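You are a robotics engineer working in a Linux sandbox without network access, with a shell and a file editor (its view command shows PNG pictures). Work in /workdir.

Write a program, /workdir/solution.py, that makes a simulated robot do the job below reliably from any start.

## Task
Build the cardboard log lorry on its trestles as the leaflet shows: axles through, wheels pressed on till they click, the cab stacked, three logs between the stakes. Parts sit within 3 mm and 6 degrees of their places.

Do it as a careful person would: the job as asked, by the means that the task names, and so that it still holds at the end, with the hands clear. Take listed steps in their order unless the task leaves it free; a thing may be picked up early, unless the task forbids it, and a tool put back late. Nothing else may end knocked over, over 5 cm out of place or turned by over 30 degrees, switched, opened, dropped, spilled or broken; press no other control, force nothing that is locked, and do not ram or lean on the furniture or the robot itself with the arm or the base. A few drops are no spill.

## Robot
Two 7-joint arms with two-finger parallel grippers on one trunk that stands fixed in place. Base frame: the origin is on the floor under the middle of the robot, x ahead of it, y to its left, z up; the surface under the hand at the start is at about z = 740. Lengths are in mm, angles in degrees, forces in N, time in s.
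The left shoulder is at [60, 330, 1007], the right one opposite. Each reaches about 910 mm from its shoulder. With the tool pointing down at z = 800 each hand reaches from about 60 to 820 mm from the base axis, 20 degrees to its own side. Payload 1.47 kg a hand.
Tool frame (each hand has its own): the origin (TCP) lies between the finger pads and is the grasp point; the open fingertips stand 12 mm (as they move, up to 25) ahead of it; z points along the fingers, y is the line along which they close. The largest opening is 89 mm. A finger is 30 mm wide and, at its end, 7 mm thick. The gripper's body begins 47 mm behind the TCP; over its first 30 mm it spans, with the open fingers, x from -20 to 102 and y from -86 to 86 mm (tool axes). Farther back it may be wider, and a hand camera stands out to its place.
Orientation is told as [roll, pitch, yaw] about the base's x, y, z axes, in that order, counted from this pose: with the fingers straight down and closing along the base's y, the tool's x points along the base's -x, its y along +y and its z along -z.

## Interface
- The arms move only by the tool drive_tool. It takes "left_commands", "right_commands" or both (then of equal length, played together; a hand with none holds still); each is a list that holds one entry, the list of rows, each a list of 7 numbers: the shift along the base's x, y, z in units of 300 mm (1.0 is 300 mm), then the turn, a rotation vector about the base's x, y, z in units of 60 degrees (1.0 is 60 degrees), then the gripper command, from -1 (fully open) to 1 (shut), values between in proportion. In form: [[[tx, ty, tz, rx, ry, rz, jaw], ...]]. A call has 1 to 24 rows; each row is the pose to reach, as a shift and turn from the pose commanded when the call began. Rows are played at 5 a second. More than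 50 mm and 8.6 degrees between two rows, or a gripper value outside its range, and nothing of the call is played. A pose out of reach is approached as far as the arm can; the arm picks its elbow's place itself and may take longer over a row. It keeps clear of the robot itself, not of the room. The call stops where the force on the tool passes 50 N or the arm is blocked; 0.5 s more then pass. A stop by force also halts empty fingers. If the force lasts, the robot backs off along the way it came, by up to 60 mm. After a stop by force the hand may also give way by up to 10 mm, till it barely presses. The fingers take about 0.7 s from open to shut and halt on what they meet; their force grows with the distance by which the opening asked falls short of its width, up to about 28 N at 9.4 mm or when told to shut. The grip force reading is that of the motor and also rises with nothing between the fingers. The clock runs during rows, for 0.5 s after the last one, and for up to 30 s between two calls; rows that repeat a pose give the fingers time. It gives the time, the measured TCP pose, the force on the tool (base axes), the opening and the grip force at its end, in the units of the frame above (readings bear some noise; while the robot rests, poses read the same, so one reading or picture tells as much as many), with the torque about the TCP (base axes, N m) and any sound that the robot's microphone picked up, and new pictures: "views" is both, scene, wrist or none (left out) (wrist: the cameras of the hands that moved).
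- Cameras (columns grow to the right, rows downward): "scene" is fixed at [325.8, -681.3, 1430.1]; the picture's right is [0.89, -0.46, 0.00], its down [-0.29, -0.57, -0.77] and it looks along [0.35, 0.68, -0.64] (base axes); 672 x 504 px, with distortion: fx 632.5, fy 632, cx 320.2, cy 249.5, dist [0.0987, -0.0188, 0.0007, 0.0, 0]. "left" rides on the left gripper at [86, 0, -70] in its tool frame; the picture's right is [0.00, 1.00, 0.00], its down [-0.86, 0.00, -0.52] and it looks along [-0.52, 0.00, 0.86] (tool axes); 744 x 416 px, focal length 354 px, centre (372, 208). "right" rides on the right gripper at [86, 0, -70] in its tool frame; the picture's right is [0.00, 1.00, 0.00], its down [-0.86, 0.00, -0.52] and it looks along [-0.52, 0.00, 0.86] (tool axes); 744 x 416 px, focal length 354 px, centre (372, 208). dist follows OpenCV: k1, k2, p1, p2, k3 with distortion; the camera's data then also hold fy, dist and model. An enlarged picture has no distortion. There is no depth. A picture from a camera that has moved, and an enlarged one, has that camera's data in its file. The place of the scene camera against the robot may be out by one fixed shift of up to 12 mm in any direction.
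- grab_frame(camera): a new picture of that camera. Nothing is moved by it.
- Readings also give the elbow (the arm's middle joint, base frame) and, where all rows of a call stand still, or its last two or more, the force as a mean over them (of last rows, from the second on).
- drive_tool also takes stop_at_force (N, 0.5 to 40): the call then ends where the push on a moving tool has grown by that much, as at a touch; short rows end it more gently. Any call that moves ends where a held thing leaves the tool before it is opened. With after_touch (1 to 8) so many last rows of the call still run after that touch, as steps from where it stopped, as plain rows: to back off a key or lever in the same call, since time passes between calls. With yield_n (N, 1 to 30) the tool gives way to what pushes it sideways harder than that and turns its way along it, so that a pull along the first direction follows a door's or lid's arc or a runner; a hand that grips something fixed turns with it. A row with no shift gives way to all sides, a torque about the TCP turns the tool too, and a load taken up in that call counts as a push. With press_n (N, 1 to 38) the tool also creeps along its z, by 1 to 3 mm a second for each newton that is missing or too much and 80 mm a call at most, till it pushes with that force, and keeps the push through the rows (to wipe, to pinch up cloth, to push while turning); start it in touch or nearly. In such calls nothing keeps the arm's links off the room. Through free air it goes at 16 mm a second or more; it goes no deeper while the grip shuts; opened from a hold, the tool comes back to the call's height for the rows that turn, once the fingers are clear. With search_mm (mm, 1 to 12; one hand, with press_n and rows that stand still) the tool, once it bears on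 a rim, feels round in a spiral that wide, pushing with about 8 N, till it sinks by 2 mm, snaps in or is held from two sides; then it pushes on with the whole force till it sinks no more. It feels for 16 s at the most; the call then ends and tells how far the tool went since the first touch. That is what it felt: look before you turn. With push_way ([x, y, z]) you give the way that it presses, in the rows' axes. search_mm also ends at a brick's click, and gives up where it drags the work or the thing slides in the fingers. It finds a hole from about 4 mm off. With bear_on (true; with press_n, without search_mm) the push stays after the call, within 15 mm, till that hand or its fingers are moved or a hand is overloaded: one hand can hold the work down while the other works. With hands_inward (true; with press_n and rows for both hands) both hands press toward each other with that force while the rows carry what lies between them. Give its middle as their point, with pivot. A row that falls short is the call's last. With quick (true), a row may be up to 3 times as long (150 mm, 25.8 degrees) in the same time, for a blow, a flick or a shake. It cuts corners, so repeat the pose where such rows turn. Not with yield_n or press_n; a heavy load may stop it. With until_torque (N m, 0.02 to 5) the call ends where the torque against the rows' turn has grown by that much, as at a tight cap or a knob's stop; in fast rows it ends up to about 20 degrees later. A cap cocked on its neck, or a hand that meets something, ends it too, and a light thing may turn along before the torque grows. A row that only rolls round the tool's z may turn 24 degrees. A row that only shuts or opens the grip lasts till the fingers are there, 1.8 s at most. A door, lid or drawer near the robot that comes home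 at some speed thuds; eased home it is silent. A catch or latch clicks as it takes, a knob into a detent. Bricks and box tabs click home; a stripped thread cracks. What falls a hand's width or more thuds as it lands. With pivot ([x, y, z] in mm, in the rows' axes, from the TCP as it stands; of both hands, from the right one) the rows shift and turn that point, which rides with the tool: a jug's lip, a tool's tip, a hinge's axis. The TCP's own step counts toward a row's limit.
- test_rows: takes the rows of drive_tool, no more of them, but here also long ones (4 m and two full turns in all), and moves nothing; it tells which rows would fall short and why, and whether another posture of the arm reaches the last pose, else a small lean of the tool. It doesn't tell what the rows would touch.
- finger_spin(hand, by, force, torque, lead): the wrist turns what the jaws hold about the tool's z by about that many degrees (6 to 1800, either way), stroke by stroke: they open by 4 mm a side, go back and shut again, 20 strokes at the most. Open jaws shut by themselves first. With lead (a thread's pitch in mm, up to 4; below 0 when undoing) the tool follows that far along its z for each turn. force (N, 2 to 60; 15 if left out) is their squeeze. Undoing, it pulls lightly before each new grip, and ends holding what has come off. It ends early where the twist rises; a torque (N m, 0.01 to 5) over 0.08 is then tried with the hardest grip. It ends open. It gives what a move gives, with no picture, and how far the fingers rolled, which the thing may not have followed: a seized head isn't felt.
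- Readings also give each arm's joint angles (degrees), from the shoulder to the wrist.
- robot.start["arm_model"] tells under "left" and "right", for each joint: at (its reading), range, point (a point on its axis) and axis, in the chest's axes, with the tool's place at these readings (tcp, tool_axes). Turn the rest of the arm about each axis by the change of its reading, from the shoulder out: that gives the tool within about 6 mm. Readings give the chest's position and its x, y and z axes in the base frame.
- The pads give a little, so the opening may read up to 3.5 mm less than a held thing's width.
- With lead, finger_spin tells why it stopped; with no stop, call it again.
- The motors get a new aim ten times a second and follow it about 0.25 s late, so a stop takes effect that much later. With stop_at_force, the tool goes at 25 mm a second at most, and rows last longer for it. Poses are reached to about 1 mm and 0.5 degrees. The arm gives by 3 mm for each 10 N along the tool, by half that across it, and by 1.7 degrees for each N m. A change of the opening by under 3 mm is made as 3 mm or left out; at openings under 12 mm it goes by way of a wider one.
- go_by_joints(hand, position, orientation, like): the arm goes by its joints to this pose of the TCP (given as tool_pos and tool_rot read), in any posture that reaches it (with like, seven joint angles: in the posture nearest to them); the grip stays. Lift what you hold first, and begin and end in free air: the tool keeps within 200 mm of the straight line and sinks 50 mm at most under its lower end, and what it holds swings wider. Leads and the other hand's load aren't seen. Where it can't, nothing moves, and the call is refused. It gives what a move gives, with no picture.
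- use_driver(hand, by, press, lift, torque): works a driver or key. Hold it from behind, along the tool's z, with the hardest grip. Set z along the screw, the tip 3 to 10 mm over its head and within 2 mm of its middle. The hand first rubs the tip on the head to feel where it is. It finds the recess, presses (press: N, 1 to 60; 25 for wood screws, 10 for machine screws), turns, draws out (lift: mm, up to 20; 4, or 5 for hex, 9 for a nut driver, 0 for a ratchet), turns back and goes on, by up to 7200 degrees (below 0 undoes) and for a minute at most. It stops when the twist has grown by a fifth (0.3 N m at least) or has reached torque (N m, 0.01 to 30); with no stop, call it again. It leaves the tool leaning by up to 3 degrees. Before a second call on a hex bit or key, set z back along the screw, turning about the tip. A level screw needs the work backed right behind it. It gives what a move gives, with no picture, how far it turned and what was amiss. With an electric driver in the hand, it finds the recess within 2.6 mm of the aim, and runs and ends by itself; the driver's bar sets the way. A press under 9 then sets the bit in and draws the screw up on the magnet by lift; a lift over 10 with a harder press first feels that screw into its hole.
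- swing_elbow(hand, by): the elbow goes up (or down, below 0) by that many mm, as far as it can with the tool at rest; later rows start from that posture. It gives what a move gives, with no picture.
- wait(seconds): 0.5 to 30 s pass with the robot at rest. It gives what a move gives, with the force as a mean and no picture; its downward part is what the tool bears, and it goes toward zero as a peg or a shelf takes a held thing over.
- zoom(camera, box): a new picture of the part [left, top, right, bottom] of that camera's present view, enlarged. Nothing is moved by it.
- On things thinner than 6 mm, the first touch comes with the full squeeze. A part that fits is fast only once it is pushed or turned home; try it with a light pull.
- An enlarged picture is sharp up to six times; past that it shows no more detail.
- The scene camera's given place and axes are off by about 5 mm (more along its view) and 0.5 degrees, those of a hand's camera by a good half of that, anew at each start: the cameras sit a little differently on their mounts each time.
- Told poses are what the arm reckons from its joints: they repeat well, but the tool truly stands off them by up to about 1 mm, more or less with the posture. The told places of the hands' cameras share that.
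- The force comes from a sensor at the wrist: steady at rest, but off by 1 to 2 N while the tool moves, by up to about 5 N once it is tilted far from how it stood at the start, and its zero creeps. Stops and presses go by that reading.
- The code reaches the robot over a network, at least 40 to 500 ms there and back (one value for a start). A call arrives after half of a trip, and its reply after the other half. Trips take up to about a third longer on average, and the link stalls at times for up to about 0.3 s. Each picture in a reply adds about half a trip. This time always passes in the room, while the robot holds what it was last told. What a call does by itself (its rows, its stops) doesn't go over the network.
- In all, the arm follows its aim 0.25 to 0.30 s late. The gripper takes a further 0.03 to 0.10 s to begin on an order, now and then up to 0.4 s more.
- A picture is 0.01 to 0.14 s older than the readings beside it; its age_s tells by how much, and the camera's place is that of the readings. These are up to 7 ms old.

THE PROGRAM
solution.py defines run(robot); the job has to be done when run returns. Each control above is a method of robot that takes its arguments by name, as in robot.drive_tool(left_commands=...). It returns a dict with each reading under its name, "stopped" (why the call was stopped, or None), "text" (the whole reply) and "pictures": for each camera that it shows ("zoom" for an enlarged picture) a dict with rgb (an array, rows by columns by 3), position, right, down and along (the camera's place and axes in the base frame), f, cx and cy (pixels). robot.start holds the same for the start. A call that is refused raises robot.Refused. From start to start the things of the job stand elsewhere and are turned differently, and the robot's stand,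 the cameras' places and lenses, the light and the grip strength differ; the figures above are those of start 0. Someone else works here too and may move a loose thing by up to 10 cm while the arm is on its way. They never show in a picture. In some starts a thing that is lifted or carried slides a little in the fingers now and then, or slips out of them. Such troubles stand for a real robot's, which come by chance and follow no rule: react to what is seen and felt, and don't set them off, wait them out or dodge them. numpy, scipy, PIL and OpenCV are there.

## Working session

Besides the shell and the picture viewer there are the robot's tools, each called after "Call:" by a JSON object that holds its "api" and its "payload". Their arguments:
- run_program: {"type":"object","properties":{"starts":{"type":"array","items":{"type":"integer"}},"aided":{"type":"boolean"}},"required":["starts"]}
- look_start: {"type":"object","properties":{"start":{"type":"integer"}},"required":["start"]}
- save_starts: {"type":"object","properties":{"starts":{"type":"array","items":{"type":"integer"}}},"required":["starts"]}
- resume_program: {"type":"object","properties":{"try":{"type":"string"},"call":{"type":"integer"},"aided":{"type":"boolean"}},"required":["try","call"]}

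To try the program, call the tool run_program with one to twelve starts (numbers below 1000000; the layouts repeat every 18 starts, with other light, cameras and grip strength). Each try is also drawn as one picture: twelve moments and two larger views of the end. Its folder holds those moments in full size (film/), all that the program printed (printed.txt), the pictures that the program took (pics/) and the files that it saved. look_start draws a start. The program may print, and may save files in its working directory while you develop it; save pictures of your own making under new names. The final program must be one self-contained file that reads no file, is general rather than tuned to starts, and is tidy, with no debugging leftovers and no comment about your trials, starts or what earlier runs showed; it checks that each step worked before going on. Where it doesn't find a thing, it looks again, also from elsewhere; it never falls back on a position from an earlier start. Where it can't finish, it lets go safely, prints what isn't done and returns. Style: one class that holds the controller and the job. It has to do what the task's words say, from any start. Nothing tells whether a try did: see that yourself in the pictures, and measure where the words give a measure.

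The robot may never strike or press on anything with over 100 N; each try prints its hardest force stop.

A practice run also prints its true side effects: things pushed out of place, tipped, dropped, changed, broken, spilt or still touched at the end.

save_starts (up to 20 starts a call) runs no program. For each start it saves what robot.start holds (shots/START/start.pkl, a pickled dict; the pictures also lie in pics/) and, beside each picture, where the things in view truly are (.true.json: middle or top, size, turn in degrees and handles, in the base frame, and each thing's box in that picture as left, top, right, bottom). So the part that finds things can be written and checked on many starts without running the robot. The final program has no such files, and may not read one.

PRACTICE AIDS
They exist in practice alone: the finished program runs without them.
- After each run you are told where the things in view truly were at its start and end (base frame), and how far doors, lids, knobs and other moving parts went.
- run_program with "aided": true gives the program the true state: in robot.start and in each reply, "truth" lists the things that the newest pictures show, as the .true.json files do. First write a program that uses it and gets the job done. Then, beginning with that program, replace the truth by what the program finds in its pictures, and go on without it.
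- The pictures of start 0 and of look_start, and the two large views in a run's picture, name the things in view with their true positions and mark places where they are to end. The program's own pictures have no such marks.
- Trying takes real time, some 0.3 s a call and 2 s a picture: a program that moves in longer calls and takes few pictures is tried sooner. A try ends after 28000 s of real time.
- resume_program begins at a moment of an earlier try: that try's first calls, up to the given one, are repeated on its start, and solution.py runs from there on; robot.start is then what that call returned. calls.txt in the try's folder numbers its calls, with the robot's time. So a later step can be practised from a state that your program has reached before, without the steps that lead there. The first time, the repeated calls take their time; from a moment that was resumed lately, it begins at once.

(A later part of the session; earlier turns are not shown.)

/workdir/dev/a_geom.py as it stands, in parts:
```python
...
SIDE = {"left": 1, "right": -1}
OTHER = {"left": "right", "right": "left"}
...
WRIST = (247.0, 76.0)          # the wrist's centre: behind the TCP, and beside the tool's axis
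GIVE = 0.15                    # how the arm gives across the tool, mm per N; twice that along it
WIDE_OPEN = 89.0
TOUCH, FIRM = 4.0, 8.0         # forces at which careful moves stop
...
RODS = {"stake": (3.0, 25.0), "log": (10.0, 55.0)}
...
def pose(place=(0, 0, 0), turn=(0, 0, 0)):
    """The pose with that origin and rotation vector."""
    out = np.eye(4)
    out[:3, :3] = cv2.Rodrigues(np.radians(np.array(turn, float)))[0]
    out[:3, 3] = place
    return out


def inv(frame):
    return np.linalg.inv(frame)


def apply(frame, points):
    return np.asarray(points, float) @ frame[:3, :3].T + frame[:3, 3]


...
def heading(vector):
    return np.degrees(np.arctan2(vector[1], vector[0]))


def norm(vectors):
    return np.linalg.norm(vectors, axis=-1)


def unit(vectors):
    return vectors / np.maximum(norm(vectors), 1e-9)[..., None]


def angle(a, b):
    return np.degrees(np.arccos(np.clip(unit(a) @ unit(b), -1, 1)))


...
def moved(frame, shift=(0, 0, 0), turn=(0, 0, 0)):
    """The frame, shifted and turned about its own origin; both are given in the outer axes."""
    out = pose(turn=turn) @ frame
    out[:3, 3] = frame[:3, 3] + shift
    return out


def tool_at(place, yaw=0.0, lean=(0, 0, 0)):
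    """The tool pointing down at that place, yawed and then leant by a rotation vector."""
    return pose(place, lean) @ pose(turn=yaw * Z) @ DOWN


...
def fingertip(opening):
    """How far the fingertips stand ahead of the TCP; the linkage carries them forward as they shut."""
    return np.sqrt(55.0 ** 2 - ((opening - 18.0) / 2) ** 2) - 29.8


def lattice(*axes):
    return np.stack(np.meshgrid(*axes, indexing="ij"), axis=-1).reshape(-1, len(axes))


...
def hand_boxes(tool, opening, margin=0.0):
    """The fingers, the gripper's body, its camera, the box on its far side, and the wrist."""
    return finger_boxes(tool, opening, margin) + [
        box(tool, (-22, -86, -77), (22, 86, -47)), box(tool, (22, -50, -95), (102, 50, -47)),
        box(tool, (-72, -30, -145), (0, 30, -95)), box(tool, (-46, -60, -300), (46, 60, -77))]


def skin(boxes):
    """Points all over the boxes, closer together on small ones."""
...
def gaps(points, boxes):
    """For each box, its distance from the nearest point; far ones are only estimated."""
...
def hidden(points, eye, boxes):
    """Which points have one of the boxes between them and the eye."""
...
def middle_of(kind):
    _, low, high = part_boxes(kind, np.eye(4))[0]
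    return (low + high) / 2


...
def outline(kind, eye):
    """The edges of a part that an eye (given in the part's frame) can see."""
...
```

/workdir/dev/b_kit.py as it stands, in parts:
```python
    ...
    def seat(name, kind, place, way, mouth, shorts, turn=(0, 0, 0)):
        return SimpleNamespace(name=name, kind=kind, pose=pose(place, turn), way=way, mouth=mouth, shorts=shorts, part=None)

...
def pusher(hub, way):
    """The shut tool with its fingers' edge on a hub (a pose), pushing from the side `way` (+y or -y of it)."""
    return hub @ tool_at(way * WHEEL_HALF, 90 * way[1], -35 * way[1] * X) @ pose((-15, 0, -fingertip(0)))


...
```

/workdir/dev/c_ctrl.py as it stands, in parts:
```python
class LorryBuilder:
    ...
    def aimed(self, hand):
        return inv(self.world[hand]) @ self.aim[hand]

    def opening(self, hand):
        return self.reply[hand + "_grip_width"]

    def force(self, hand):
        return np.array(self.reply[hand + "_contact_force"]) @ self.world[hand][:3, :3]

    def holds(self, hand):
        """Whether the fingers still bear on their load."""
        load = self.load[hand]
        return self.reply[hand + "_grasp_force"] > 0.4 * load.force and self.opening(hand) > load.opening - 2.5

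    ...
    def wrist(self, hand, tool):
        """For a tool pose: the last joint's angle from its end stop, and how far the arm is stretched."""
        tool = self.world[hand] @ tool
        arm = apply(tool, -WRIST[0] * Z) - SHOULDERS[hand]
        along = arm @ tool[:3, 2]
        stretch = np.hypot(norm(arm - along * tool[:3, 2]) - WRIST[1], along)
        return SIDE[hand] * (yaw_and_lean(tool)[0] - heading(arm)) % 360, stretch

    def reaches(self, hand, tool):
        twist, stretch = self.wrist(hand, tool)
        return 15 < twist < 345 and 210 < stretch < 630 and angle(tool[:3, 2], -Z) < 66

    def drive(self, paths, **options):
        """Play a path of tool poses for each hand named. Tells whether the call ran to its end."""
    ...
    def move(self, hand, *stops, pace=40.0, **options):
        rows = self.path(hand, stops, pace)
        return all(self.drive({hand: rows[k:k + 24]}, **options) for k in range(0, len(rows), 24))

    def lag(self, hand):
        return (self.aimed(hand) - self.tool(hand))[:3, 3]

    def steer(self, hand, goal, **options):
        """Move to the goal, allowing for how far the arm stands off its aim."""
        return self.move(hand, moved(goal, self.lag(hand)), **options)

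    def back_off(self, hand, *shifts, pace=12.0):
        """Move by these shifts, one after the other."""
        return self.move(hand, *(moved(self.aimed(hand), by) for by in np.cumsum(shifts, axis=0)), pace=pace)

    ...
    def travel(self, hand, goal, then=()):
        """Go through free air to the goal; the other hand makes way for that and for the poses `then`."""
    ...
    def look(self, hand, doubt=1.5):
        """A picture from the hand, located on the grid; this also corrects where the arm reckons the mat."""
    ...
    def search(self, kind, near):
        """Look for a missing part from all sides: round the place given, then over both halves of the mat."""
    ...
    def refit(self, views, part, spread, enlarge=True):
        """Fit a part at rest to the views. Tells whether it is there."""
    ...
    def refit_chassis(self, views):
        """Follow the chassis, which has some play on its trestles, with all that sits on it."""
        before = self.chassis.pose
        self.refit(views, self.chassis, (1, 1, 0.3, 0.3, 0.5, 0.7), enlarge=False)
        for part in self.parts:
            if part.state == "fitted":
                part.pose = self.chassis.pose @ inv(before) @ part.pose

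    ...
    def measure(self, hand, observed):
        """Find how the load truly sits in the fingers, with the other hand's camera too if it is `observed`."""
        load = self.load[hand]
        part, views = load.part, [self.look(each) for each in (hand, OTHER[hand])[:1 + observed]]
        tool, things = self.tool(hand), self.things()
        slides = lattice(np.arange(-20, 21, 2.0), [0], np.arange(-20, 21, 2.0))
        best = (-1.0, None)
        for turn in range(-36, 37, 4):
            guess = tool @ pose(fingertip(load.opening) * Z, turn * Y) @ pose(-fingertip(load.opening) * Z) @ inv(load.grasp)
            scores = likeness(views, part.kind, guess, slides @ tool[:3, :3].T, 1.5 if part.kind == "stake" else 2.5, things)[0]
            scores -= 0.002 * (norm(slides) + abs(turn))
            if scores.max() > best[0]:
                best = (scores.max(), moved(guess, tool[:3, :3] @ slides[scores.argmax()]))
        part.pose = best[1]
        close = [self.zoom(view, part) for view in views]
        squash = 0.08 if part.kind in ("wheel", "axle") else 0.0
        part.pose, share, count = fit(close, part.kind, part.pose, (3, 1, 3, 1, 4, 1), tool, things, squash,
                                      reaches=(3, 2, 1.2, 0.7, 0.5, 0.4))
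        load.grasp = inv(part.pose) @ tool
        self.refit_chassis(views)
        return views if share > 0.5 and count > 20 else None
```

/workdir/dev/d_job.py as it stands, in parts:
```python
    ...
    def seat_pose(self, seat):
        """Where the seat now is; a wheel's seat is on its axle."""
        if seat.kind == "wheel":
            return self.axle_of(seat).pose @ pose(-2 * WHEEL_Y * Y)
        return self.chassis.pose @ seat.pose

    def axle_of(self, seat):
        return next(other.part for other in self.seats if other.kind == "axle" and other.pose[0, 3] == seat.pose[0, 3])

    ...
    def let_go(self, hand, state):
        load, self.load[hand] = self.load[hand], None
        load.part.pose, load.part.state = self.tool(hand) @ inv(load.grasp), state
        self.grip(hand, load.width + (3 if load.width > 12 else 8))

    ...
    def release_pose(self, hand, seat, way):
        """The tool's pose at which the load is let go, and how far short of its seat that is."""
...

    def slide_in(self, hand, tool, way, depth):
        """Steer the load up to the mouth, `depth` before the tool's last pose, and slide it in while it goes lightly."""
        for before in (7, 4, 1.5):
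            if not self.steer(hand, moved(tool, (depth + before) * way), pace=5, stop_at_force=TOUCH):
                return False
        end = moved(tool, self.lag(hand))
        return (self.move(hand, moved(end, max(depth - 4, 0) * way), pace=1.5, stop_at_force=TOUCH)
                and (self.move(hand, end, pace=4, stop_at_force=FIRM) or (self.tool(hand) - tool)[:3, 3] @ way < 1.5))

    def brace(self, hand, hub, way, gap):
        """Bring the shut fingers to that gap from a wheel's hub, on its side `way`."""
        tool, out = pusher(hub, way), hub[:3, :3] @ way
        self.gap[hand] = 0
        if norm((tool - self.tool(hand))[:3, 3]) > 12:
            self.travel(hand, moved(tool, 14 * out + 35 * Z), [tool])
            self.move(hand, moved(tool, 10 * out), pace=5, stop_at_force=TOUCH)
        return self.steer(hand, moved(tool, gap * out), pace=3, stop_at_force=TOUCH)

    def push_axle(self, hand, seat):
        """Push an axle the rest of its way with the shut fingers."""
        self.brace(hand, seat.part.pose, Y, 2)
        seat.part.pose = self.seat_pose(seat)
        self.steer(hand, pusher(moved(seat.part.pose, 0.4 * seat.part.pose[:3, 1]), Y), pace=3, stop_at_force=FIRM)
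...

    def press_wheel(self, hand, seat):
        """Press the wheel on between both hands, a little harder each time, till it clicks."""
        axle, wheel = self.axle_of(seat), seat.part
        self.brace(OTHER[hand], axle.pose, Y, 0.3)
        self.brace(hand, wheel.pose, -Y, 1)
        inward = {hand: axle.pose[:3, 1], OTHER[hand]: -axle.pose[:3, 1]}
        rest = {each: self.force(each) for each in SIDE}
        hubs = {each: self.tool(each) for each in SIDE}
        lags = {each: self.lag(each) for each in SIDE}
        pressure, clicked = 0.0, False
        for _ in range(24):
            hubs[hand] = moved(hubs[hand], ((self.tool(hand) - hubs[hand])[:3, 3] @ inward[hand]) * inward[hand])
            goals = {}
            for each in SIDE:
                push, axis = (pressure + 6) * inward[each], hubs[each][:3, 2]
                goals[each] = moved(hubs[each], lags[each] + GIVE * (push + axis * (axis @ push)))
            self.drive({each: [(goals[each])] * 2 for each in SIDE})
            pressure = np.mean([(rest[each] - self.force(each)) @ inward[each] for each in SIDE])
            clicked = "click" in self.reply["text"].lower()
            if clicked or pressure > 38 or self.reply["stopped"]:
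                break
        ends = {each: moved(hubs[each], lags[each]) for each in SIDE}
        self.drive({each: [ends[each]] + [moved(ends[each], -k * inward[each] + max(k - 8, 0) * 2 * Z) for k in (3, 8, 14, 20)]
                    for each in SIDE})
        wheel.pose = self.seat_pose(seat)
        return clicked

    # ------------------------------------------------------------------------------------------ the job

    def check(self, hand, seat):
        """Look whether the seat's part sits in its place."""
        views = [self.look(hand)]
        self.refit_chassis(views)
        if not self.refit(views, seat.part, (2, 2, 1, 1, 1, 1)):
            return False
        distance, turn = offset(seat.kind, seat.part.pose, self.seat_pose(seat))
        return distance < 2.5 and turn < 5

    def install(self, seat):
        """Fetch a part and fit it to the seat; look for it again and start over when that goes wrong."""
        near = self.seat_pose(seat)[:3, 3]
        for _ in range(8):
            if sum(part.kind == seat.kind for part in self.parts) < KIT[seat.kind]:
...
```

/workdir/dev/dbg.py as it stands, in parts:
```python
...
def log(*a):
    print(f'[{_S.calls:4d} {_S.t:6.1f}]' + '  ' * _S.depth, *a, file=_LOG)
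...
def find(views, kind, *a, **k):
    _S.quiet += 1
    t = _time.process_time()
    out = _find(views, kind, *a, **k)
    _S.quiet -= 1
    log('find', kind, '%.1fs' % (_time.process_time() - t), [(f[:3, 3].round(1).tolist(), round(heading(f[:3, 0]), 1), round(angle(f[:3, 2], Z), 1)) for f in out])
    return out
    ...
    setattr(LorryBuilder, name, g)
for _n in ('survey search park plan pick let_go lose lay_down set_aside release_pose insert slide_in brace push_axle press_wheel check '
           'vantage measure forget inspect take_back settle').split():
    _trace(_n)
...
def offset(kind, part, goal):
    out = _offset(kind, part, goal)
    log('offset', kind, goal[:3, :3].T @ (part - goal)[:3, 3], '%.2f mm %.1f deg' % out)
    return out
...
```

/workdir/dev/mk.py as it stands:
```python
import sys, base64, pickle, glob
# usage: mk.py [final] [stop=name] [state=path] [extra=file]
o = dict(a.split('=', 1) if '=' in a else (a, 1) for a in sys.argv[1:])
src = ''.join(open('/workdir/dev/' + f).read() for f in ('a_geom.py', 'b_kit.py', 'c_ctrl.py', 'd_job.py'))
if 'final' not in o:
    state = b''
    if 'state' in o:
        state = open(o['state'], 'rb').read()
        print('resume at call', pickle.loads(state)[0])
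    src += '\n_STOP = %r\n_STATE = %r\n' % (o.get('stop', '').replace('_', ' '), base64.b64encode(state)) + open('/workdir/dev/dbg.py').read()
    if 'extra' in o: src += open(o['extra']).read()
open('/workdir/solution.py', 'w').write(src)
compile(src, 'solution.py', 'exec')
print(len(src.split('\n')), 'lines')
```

```bash
cd /workdir/dev; python - <<'EOF'
import re
def sub(f, a, b, n=1):
    s = open(f).read(); assert s.count(a) >= 1, (f, a); open(f, 'w').write(s.replace(a, b) if n == 0 else s.replace(a, b, n))
def method(f, name, new):
    s = open(f).read()
    m = re.search(r'    def %s\(.*?(?=\n    def |\n    @|\n    # ---|\n\ndef |\Z)' % name, s, re.S); assert m, name
    open(f, 'w').write(s[:m.start()] + new.strip('\n') + '\n' + s[m.end():])
open('ed.py', 'w').write('''import re
def sub(f, a, b, n=1):
    s = open(f).read(); assert s.count(a) >= 1, (f, a); open(f, 'w').write(s.replace(a, b) if n == 0 else s.replace(a, b, n))
def method(f, name, new):
    s = open(f).read()
    m = re.search(r'    def %s\\(.*?(?=\\n    def |\\n    @|\\n    # ---|\\n\\ndef |\\Z)' % name, s, re.S); assert m, name
    open(f, 'w').write(s[:m.start()] + new.strip('\\n') + '\\n' + s[m.end():])
def function(f, name, new):
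    s = open(f).read()
    m = re.search(r'(?m)^def %s\\(.*?(?=\\n\\n\\n|\\Z)' % name, s, re.S); assert m, name
    open(f, 'w').write(s[:m.start()] + new.strip('\\n') + ('\\n' if m.end() == len(s) else '') + s[m.end():])
''')
sub('a_geom.py', 'GIVE = 0.15                    # how the arm gives across the tool, mm per N; twice that along it', 'GIVE = 0.3                     # the least by which an arm gives way, mm per N')
method('c_ctrl.py', 'vantage', '''
    def vantage(self, hand, kind, frame, poses, near):
        """A tool pose like `near` from which this hand sees a part in the other, clear of that one at all its poses."""
        holder, target = OTHER[hand], apply(frame, middle_of(kind) - 45 * Y * (kind == "axle"))
        taken = [hand_boxes(tool, self.opening(holder)) for tool in poses]
        cloud, things, obstacles = skin(hand_boxes(np.eye(4), WIDE_OPEN)), self.things(), self.obstacles()
        across = np.eye(3) - np.outer(frame[:3, 1], frame[:3, 1]) * (kind in ("axle", *RODS))
        first = unit(across @ (apply(poses[0], self.mount[holder][:3, 3]) - target))
        best = (-np.inf, None)
        for yaw, slope, distance in lattice(np.arange(0, 360, 15), (28, 40, 52), (250, 330)):
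            ahead = apply(pose(turn=yaw * Z), X)
            eye = target + distance * (np.sin(np.radians(slope)) * Z - np.cos(np.radians(slope)) * ahead)
            tool = tool_at(eye, yaw, (52 - slope) * np.cross(ahead, Z)) @ pose(-self.mount[hand][:3, 3])
            if SIDE[hand] * (eye - target)[1] < 60 or not self.reaches(hand, tool):
                continue
            points = apply(frame, outline(kind, apply(inv(frame), eye))[:, :3])
            in_sight = np.sum(~hidden(points, eye, taken[0] + things))
            score = (np.log(1 + in_sight * norm(np.cross(first, unit(across @ (eye - target))))) - distance / 1000
                     - norm((tool - near)[:3, 3]) / 1500 - abs(self.wrist(hand, tool)[0] - self.wrist(hand, near)[0]) / 400)
            if score > best[0]:
                points = apply(tool, cloud)
                if gaps(points, sum(taken, [])).min() > 45 and gaps(points, obstacles).min() > 25:
                    best = (score, tool)
        return best[1]
''')
sub('c_ctrl.py', 'squash = 0.08 if part.kind in ("wheel", "axle") else 0.0', 'squash = max(1 - self.opening(hand) / load.width, 0) * (part.kind in ("wheel", "axle"))')
method('d_job.py', 'insert', '''
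    def hover(self, hand, ready, way, tool):
        """Bring the load to the pose from which it goes in along `way` till the tool is at `tool`."""
        if norm((ready - self.tool(hand))[:3, 3]) < 15:
            return True
        if way[2] > 0.5:
            return self.travel(hand, ready, [tool])
        if not self.travel(hand, moved(ready, 40 * Z), [tool]):
            return False
        if not self.move(hand, ready, pace=5, stop_at_force=TOUCH):
            self.back_off(hand, 45 * Z)
            return False
        return True

    def insert(self, hand, seat):
        """Bring the load to its seat, sight it in, slide it home and let go. Tells whether all of that went well."""
        load, helper = self.load[hand], OTHER[hand]
        part, way = load.part, self.chassis.pose[:3, :3] @ seat.way
        for _ in range(4):
            tool, short = self.release_pose(hand, seat, way)
            if tool is None:
                return False
            ready = moved(tool, (seat.mouth + 12 - short) * way)
            near = pusher(self.axle_of(seat).pose, Y) if seat.kind == "wheel" else self.tool(helper)
            post = self.vantage(helper, part.kind, ready @ inv(load.grasp), [ready, tool], near)
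            if post is not None:
                self.gap[helper] = WIDE_OPEN
                self.travel(helper, post)
            if not self.hover(hand, ready, way, tool):
                return False
            views = self.measure(hand, post is not None) if self.holds(hand) else None
            if views is None:
                return False
            if seat.kind == "wheel":
                axle = self.axle_of(seat)
                self.refit(views, axle, (0.15, 2, 0.15, 0.1, 0.01, 0.1), enlarge=False)
                self.brace(helper, axle.pose, Y, 0.3)
            tool, short = self.release_pose(hand, seat, way)
            if tool is None or not self.hover(hand, moved(tool, (seat.mouth + 12 - short) * way), way, tool):
                return False
            if self.slide_in(hand, tool, way, seat.mouth - short):
                self.let_go(hand, "fitted")
                part.pose = moved(self.seat_pose(seat), short * way * (way[2] < 0.5))
                self.back_off(hand, *([12 * way, 14 * (way + Z)] if way[2] < 0.5 else [16 * way, 26 * way]))
                return True
            if not self.holds(hand):
                return False
            self.move(hand, moved(self.aimed(hand), ((ready - self.aimed(hand))[:3, 3] @ way) * way), pace=5)
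        return False
''')
method('d_job.py', 'slide_in', '''
    def slide_in(self, hand, tool, way, depth):
        """Steer the load up to the mouth, `depth` before the tool's last pose, and slide it in while it goes lightly."""
        for before in (7, 4, 1.5):
            if not self.steer(hand, moved(tool, (depth + before) * way), pace=5, stop_at_force=TOUCH):
                return False
        end = moved(tool, self.lag(hand))
        for left, pace in ((max(depth - 5, 0), 1.5), (0, 4)):
            goal = moved(end, left * way)
            going = self.move(hand, goal, pace=pace, stop_at_force=TOUCH)
            if (self.tool(hand) - tool)[:3, 3] @ way > left + 1.5 and going:
                self.wiggle(hand, way)
            if (self.tool(hand) - tool)[:3, 3] @ way > left + 1.5:
                return False
        return True

    def wiggle(self, hand, way):
        """Circle a little about the commanded pose, across the way, to free a load that catches."""
        side = unit(np.cross(way, X))
        self.drive({hand: [moved(self.aimed(hand), radius * apply(pose(turn=45 * k * way), side))
                           for k, radius in enumerate([1.0] * 4 + [1.4] * 6 + [1.8] * 8 + [0.9, 0])]})
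''')
method('d_job.py', 'press_wheel', '''
    def press_wheel(self, hand, seat):
        """Press the wheel on between both hands, a little harder each time, till it clicks.

        Arms that bear on something also push across, so each step takes that out again.
        """
        axle, helper, edge = self.axle_of(seat), OTHER[hand], 15 * X + fingertip(0) * Z
        self.brace(helper, axle.pose, Y, 0.3)
        self.brace(hand, seat.part.pose, -Y, 1)
        axis = axle.pose[:3, 1]
        inward, across = {hand: axis, helper: -axis}, np.eye(3) - np.outer(axis, axis)
        rest, start = ({each: read(each) for each in SIDE} for read in (self.force, self.aimed))
        hubs = {each: apply(self.tool(each), edge) for each in SIDE}
        pressure, clicked = 0.0, False
        for _ in range(24):
            drift = {each: hubs[each] - apply(self.tool(each), edge) for each in SIDE}
            steps = {each: across @ (0.7 * drift[each] + GIVE * (self.force(each) - rest[each])) for each in SIDE}
            for each in SIDE:
                steps[each] += (3 * inward[each] + 0.7 * axis * (axis @ drift[helper]) if pressure > 1.5
                                else 2 * axis * (each == hand))
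            going = self.drive({each: [moved(self.aimed(each), share * steps[each]) for share in (0.5, 1)] for each in SIDE})
            pressure = np.mean([(rest[each] - self.force(each)) @ inward[each] for each in SIDE])
            clicked = self.clicked()
            if clicked or pressure > 42 or not going:
                break
        self.drive({each: [moved(start[each], share * (self.aimed(each) - start[each])[:3, 3]) for share in np.linspace(1, 0, 7)]
                    + [moved(start[each], -k * inward[each] + max(k - 8, 0) * 2 * Z) for k in (3, 8, 14, 20)]
                    for each in SIDE})
        seat.part.pose = self.seat_pose(seat)
        return clicked
''')
sub('c_ctrl.py', '    def holds(self, hand):', '''    def clicked(self):
        return any(sound in str(self.reply.get("heard")) for sound in ("snap", "click"))

    def holds(self, hand):''')
method('d_job.py', 'check', '''
    def check(self, hand, seat):
        """Look whether the seat's part sits in its place."""
        views, part = [self.look(hand)], seat.part
        self.refit_chassis(views)
        if not self.refit(views, part, (2, 2, 1, 1, 1, 1)):
            return False
        goal = self.seat_pose(seat)
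        distance, turn = offset(seat.kind, part.pose, goal)
        if seat.kind == "axle":
            part.pose = goal @ pose(apply(inv(goal), part.pose[:3, 3]) * Y)
        return distance < 2.5 and turn < 5
''')
sub('dbg.py', "'vantage measure forget inspect take_back settle'", "'vantage measure forget inspect take_back settle wiggle'")
sub('dbg.py', "'survey search park plan pick let_go lose lay_down set_aside release_pose insert", "'survey search park pick let_go lose lay_down set_aside insert")
sub('dbg.py', "round(heading(f[:3, 0]), 1), round(angle(f[:3, 2], Z), 1))", "round(float(heading(f[:3, 0])), 1), round(float(angle(f[:3, 2], Z)), 1))")
EOF
cat > lg.sh <<'EOF'
#!/bin/bash
# lg.sh RUN FROM TO [all]: the log between two patterns, compact
f=/workdir/runs/$(ls /workdir/runs | grep "^$1" | tail -1)/log.txt
sed -n "/$2/,/${3:-END}/p" $f | sed 's/ j7 [-0-9]* el [0-9]*//; s/^\[ *\([0-9]*\) *[0-9.]*\]/\1/; s/ cpu [0-9.]*//; s/\[ */[/g; s/  */ /g; s/ \]/]/g' | grep -v "^[0-9]* = brace\|^[0-9]* = measure list\|^[0-9]* vantage" | { if [ -z "$4" ]; then awk '!/ >[LR]/ || /stopped|heard/ {print; next} {split($0,a,"err \\["); split(a[2],e,"[] ]"); split($0,b,"F \\["); split(b[2],f,"[] ]"); if (e[1]^2+e[2]^2+e[3]^2>3.2 || f[1]^2+f[2]^2+f[3]^2>9) print}'; else cat; fi; } | cut -c1-${W:-170}
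EOF
chmod +x lg.sh; python mk.py state=../runs/010_start5/state_front_wheel.pkl
```

```text
resume at call 73
1555 lines
```

Call:
{"api": "resume_program", "payload": {"try": "010_start5", "call": 73}}

```text
start 5: the program ran to its end; ended at 1347 s after 763 calls; force stops 0; side effects: none; picture: runs/012_start5/film.png
truly, at the start (base frame, mm): wheel axle middle [659.0, 197.0, 770.0], turned -92.0 degrees; wheel axle middle [734.0, 197.0, 770.0], turned -92.0 degrees; bonnet middle [757.0, -247.0, 759.0], turned -132.0 degrees; window block middle [500.0, -246.0, 758.0], turned 41.0 degrees; cab roof middle [569.0, -275.0, 760.0], turned -90.0 degrees; stake middle [587.0, -130.0, 773.0], turned -90.0 degrees; stake middle [587.0, -174.0, 773.0], turned -90.0 degrees; stake middle [543.0, -130.0, 773.0], turned -90.0 degrees; stake middle [543.0, -174.0, 773.0], turned -90.0 degrees; log middle [567.0, 295.0, 761.0], turned -90.0 degrees; log middle [567.0, 230.0, 761.0], turned -90.0 degrees; log middle [567.0, 165.0, 761.0], turned -90.0 degrees; wheel middle [659.0, -164.0, 770.0], turned 105.0 degrees; wheel middle [734.0, -164.0, 770.0], turned 105.0 degrees; lorry chassis middle [664.0, -5.0, 803.0], turned -90.0 degrees; lorry board middle [639.0, -5.0, 763.0], turned -90.0 degrees
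truly, at the end (base frame, mm): wheel axle middle [726.0, -6.0, 771.0], turned -180.0 degrees; wheel axle middle [602.0, -5.0, 771.0], turned -180.0 degrees; bonnet middle [600.0, -5.0, 804.0], turned -91.0 degrees; window block middle [612.0, -5.0, 825.0], turned 90.0 degrees; cab roof middle [612.0, -5.0, 839.0], turned -89.0 degrees; stake middle [736.0, 19.0, 807.0], turned -97.0 degrees; stake middle [668.0, 19.0, 807.0], turned -42.0 degrees; stake middle [668.0, -30.0, 807.0], turned -90.0 degrees; stake middle [736.0, -30.0, 807.0], turned -77.0 degrees; log middle [701.0, -6.0, 819.0], turned -90.0 degrees; log middle [703.0, 6.0, 802.0], turned -90.0 degrees; log middle [702.0, -17.0, 803.0], turned -90.0 degrees; wheel middle [726.0, -45.0, 771.0], turned 0.0 degrees; wheel middle [602.0, -45.0, 771.0], turned -180.0 degrees; lorry chassis middle [664.0, -5.0, 803.0], turned -90.0 degrees; lorry board middle [639.0, -5.0, 763.0], turned -90.0 degrees
The lorry is built.
```

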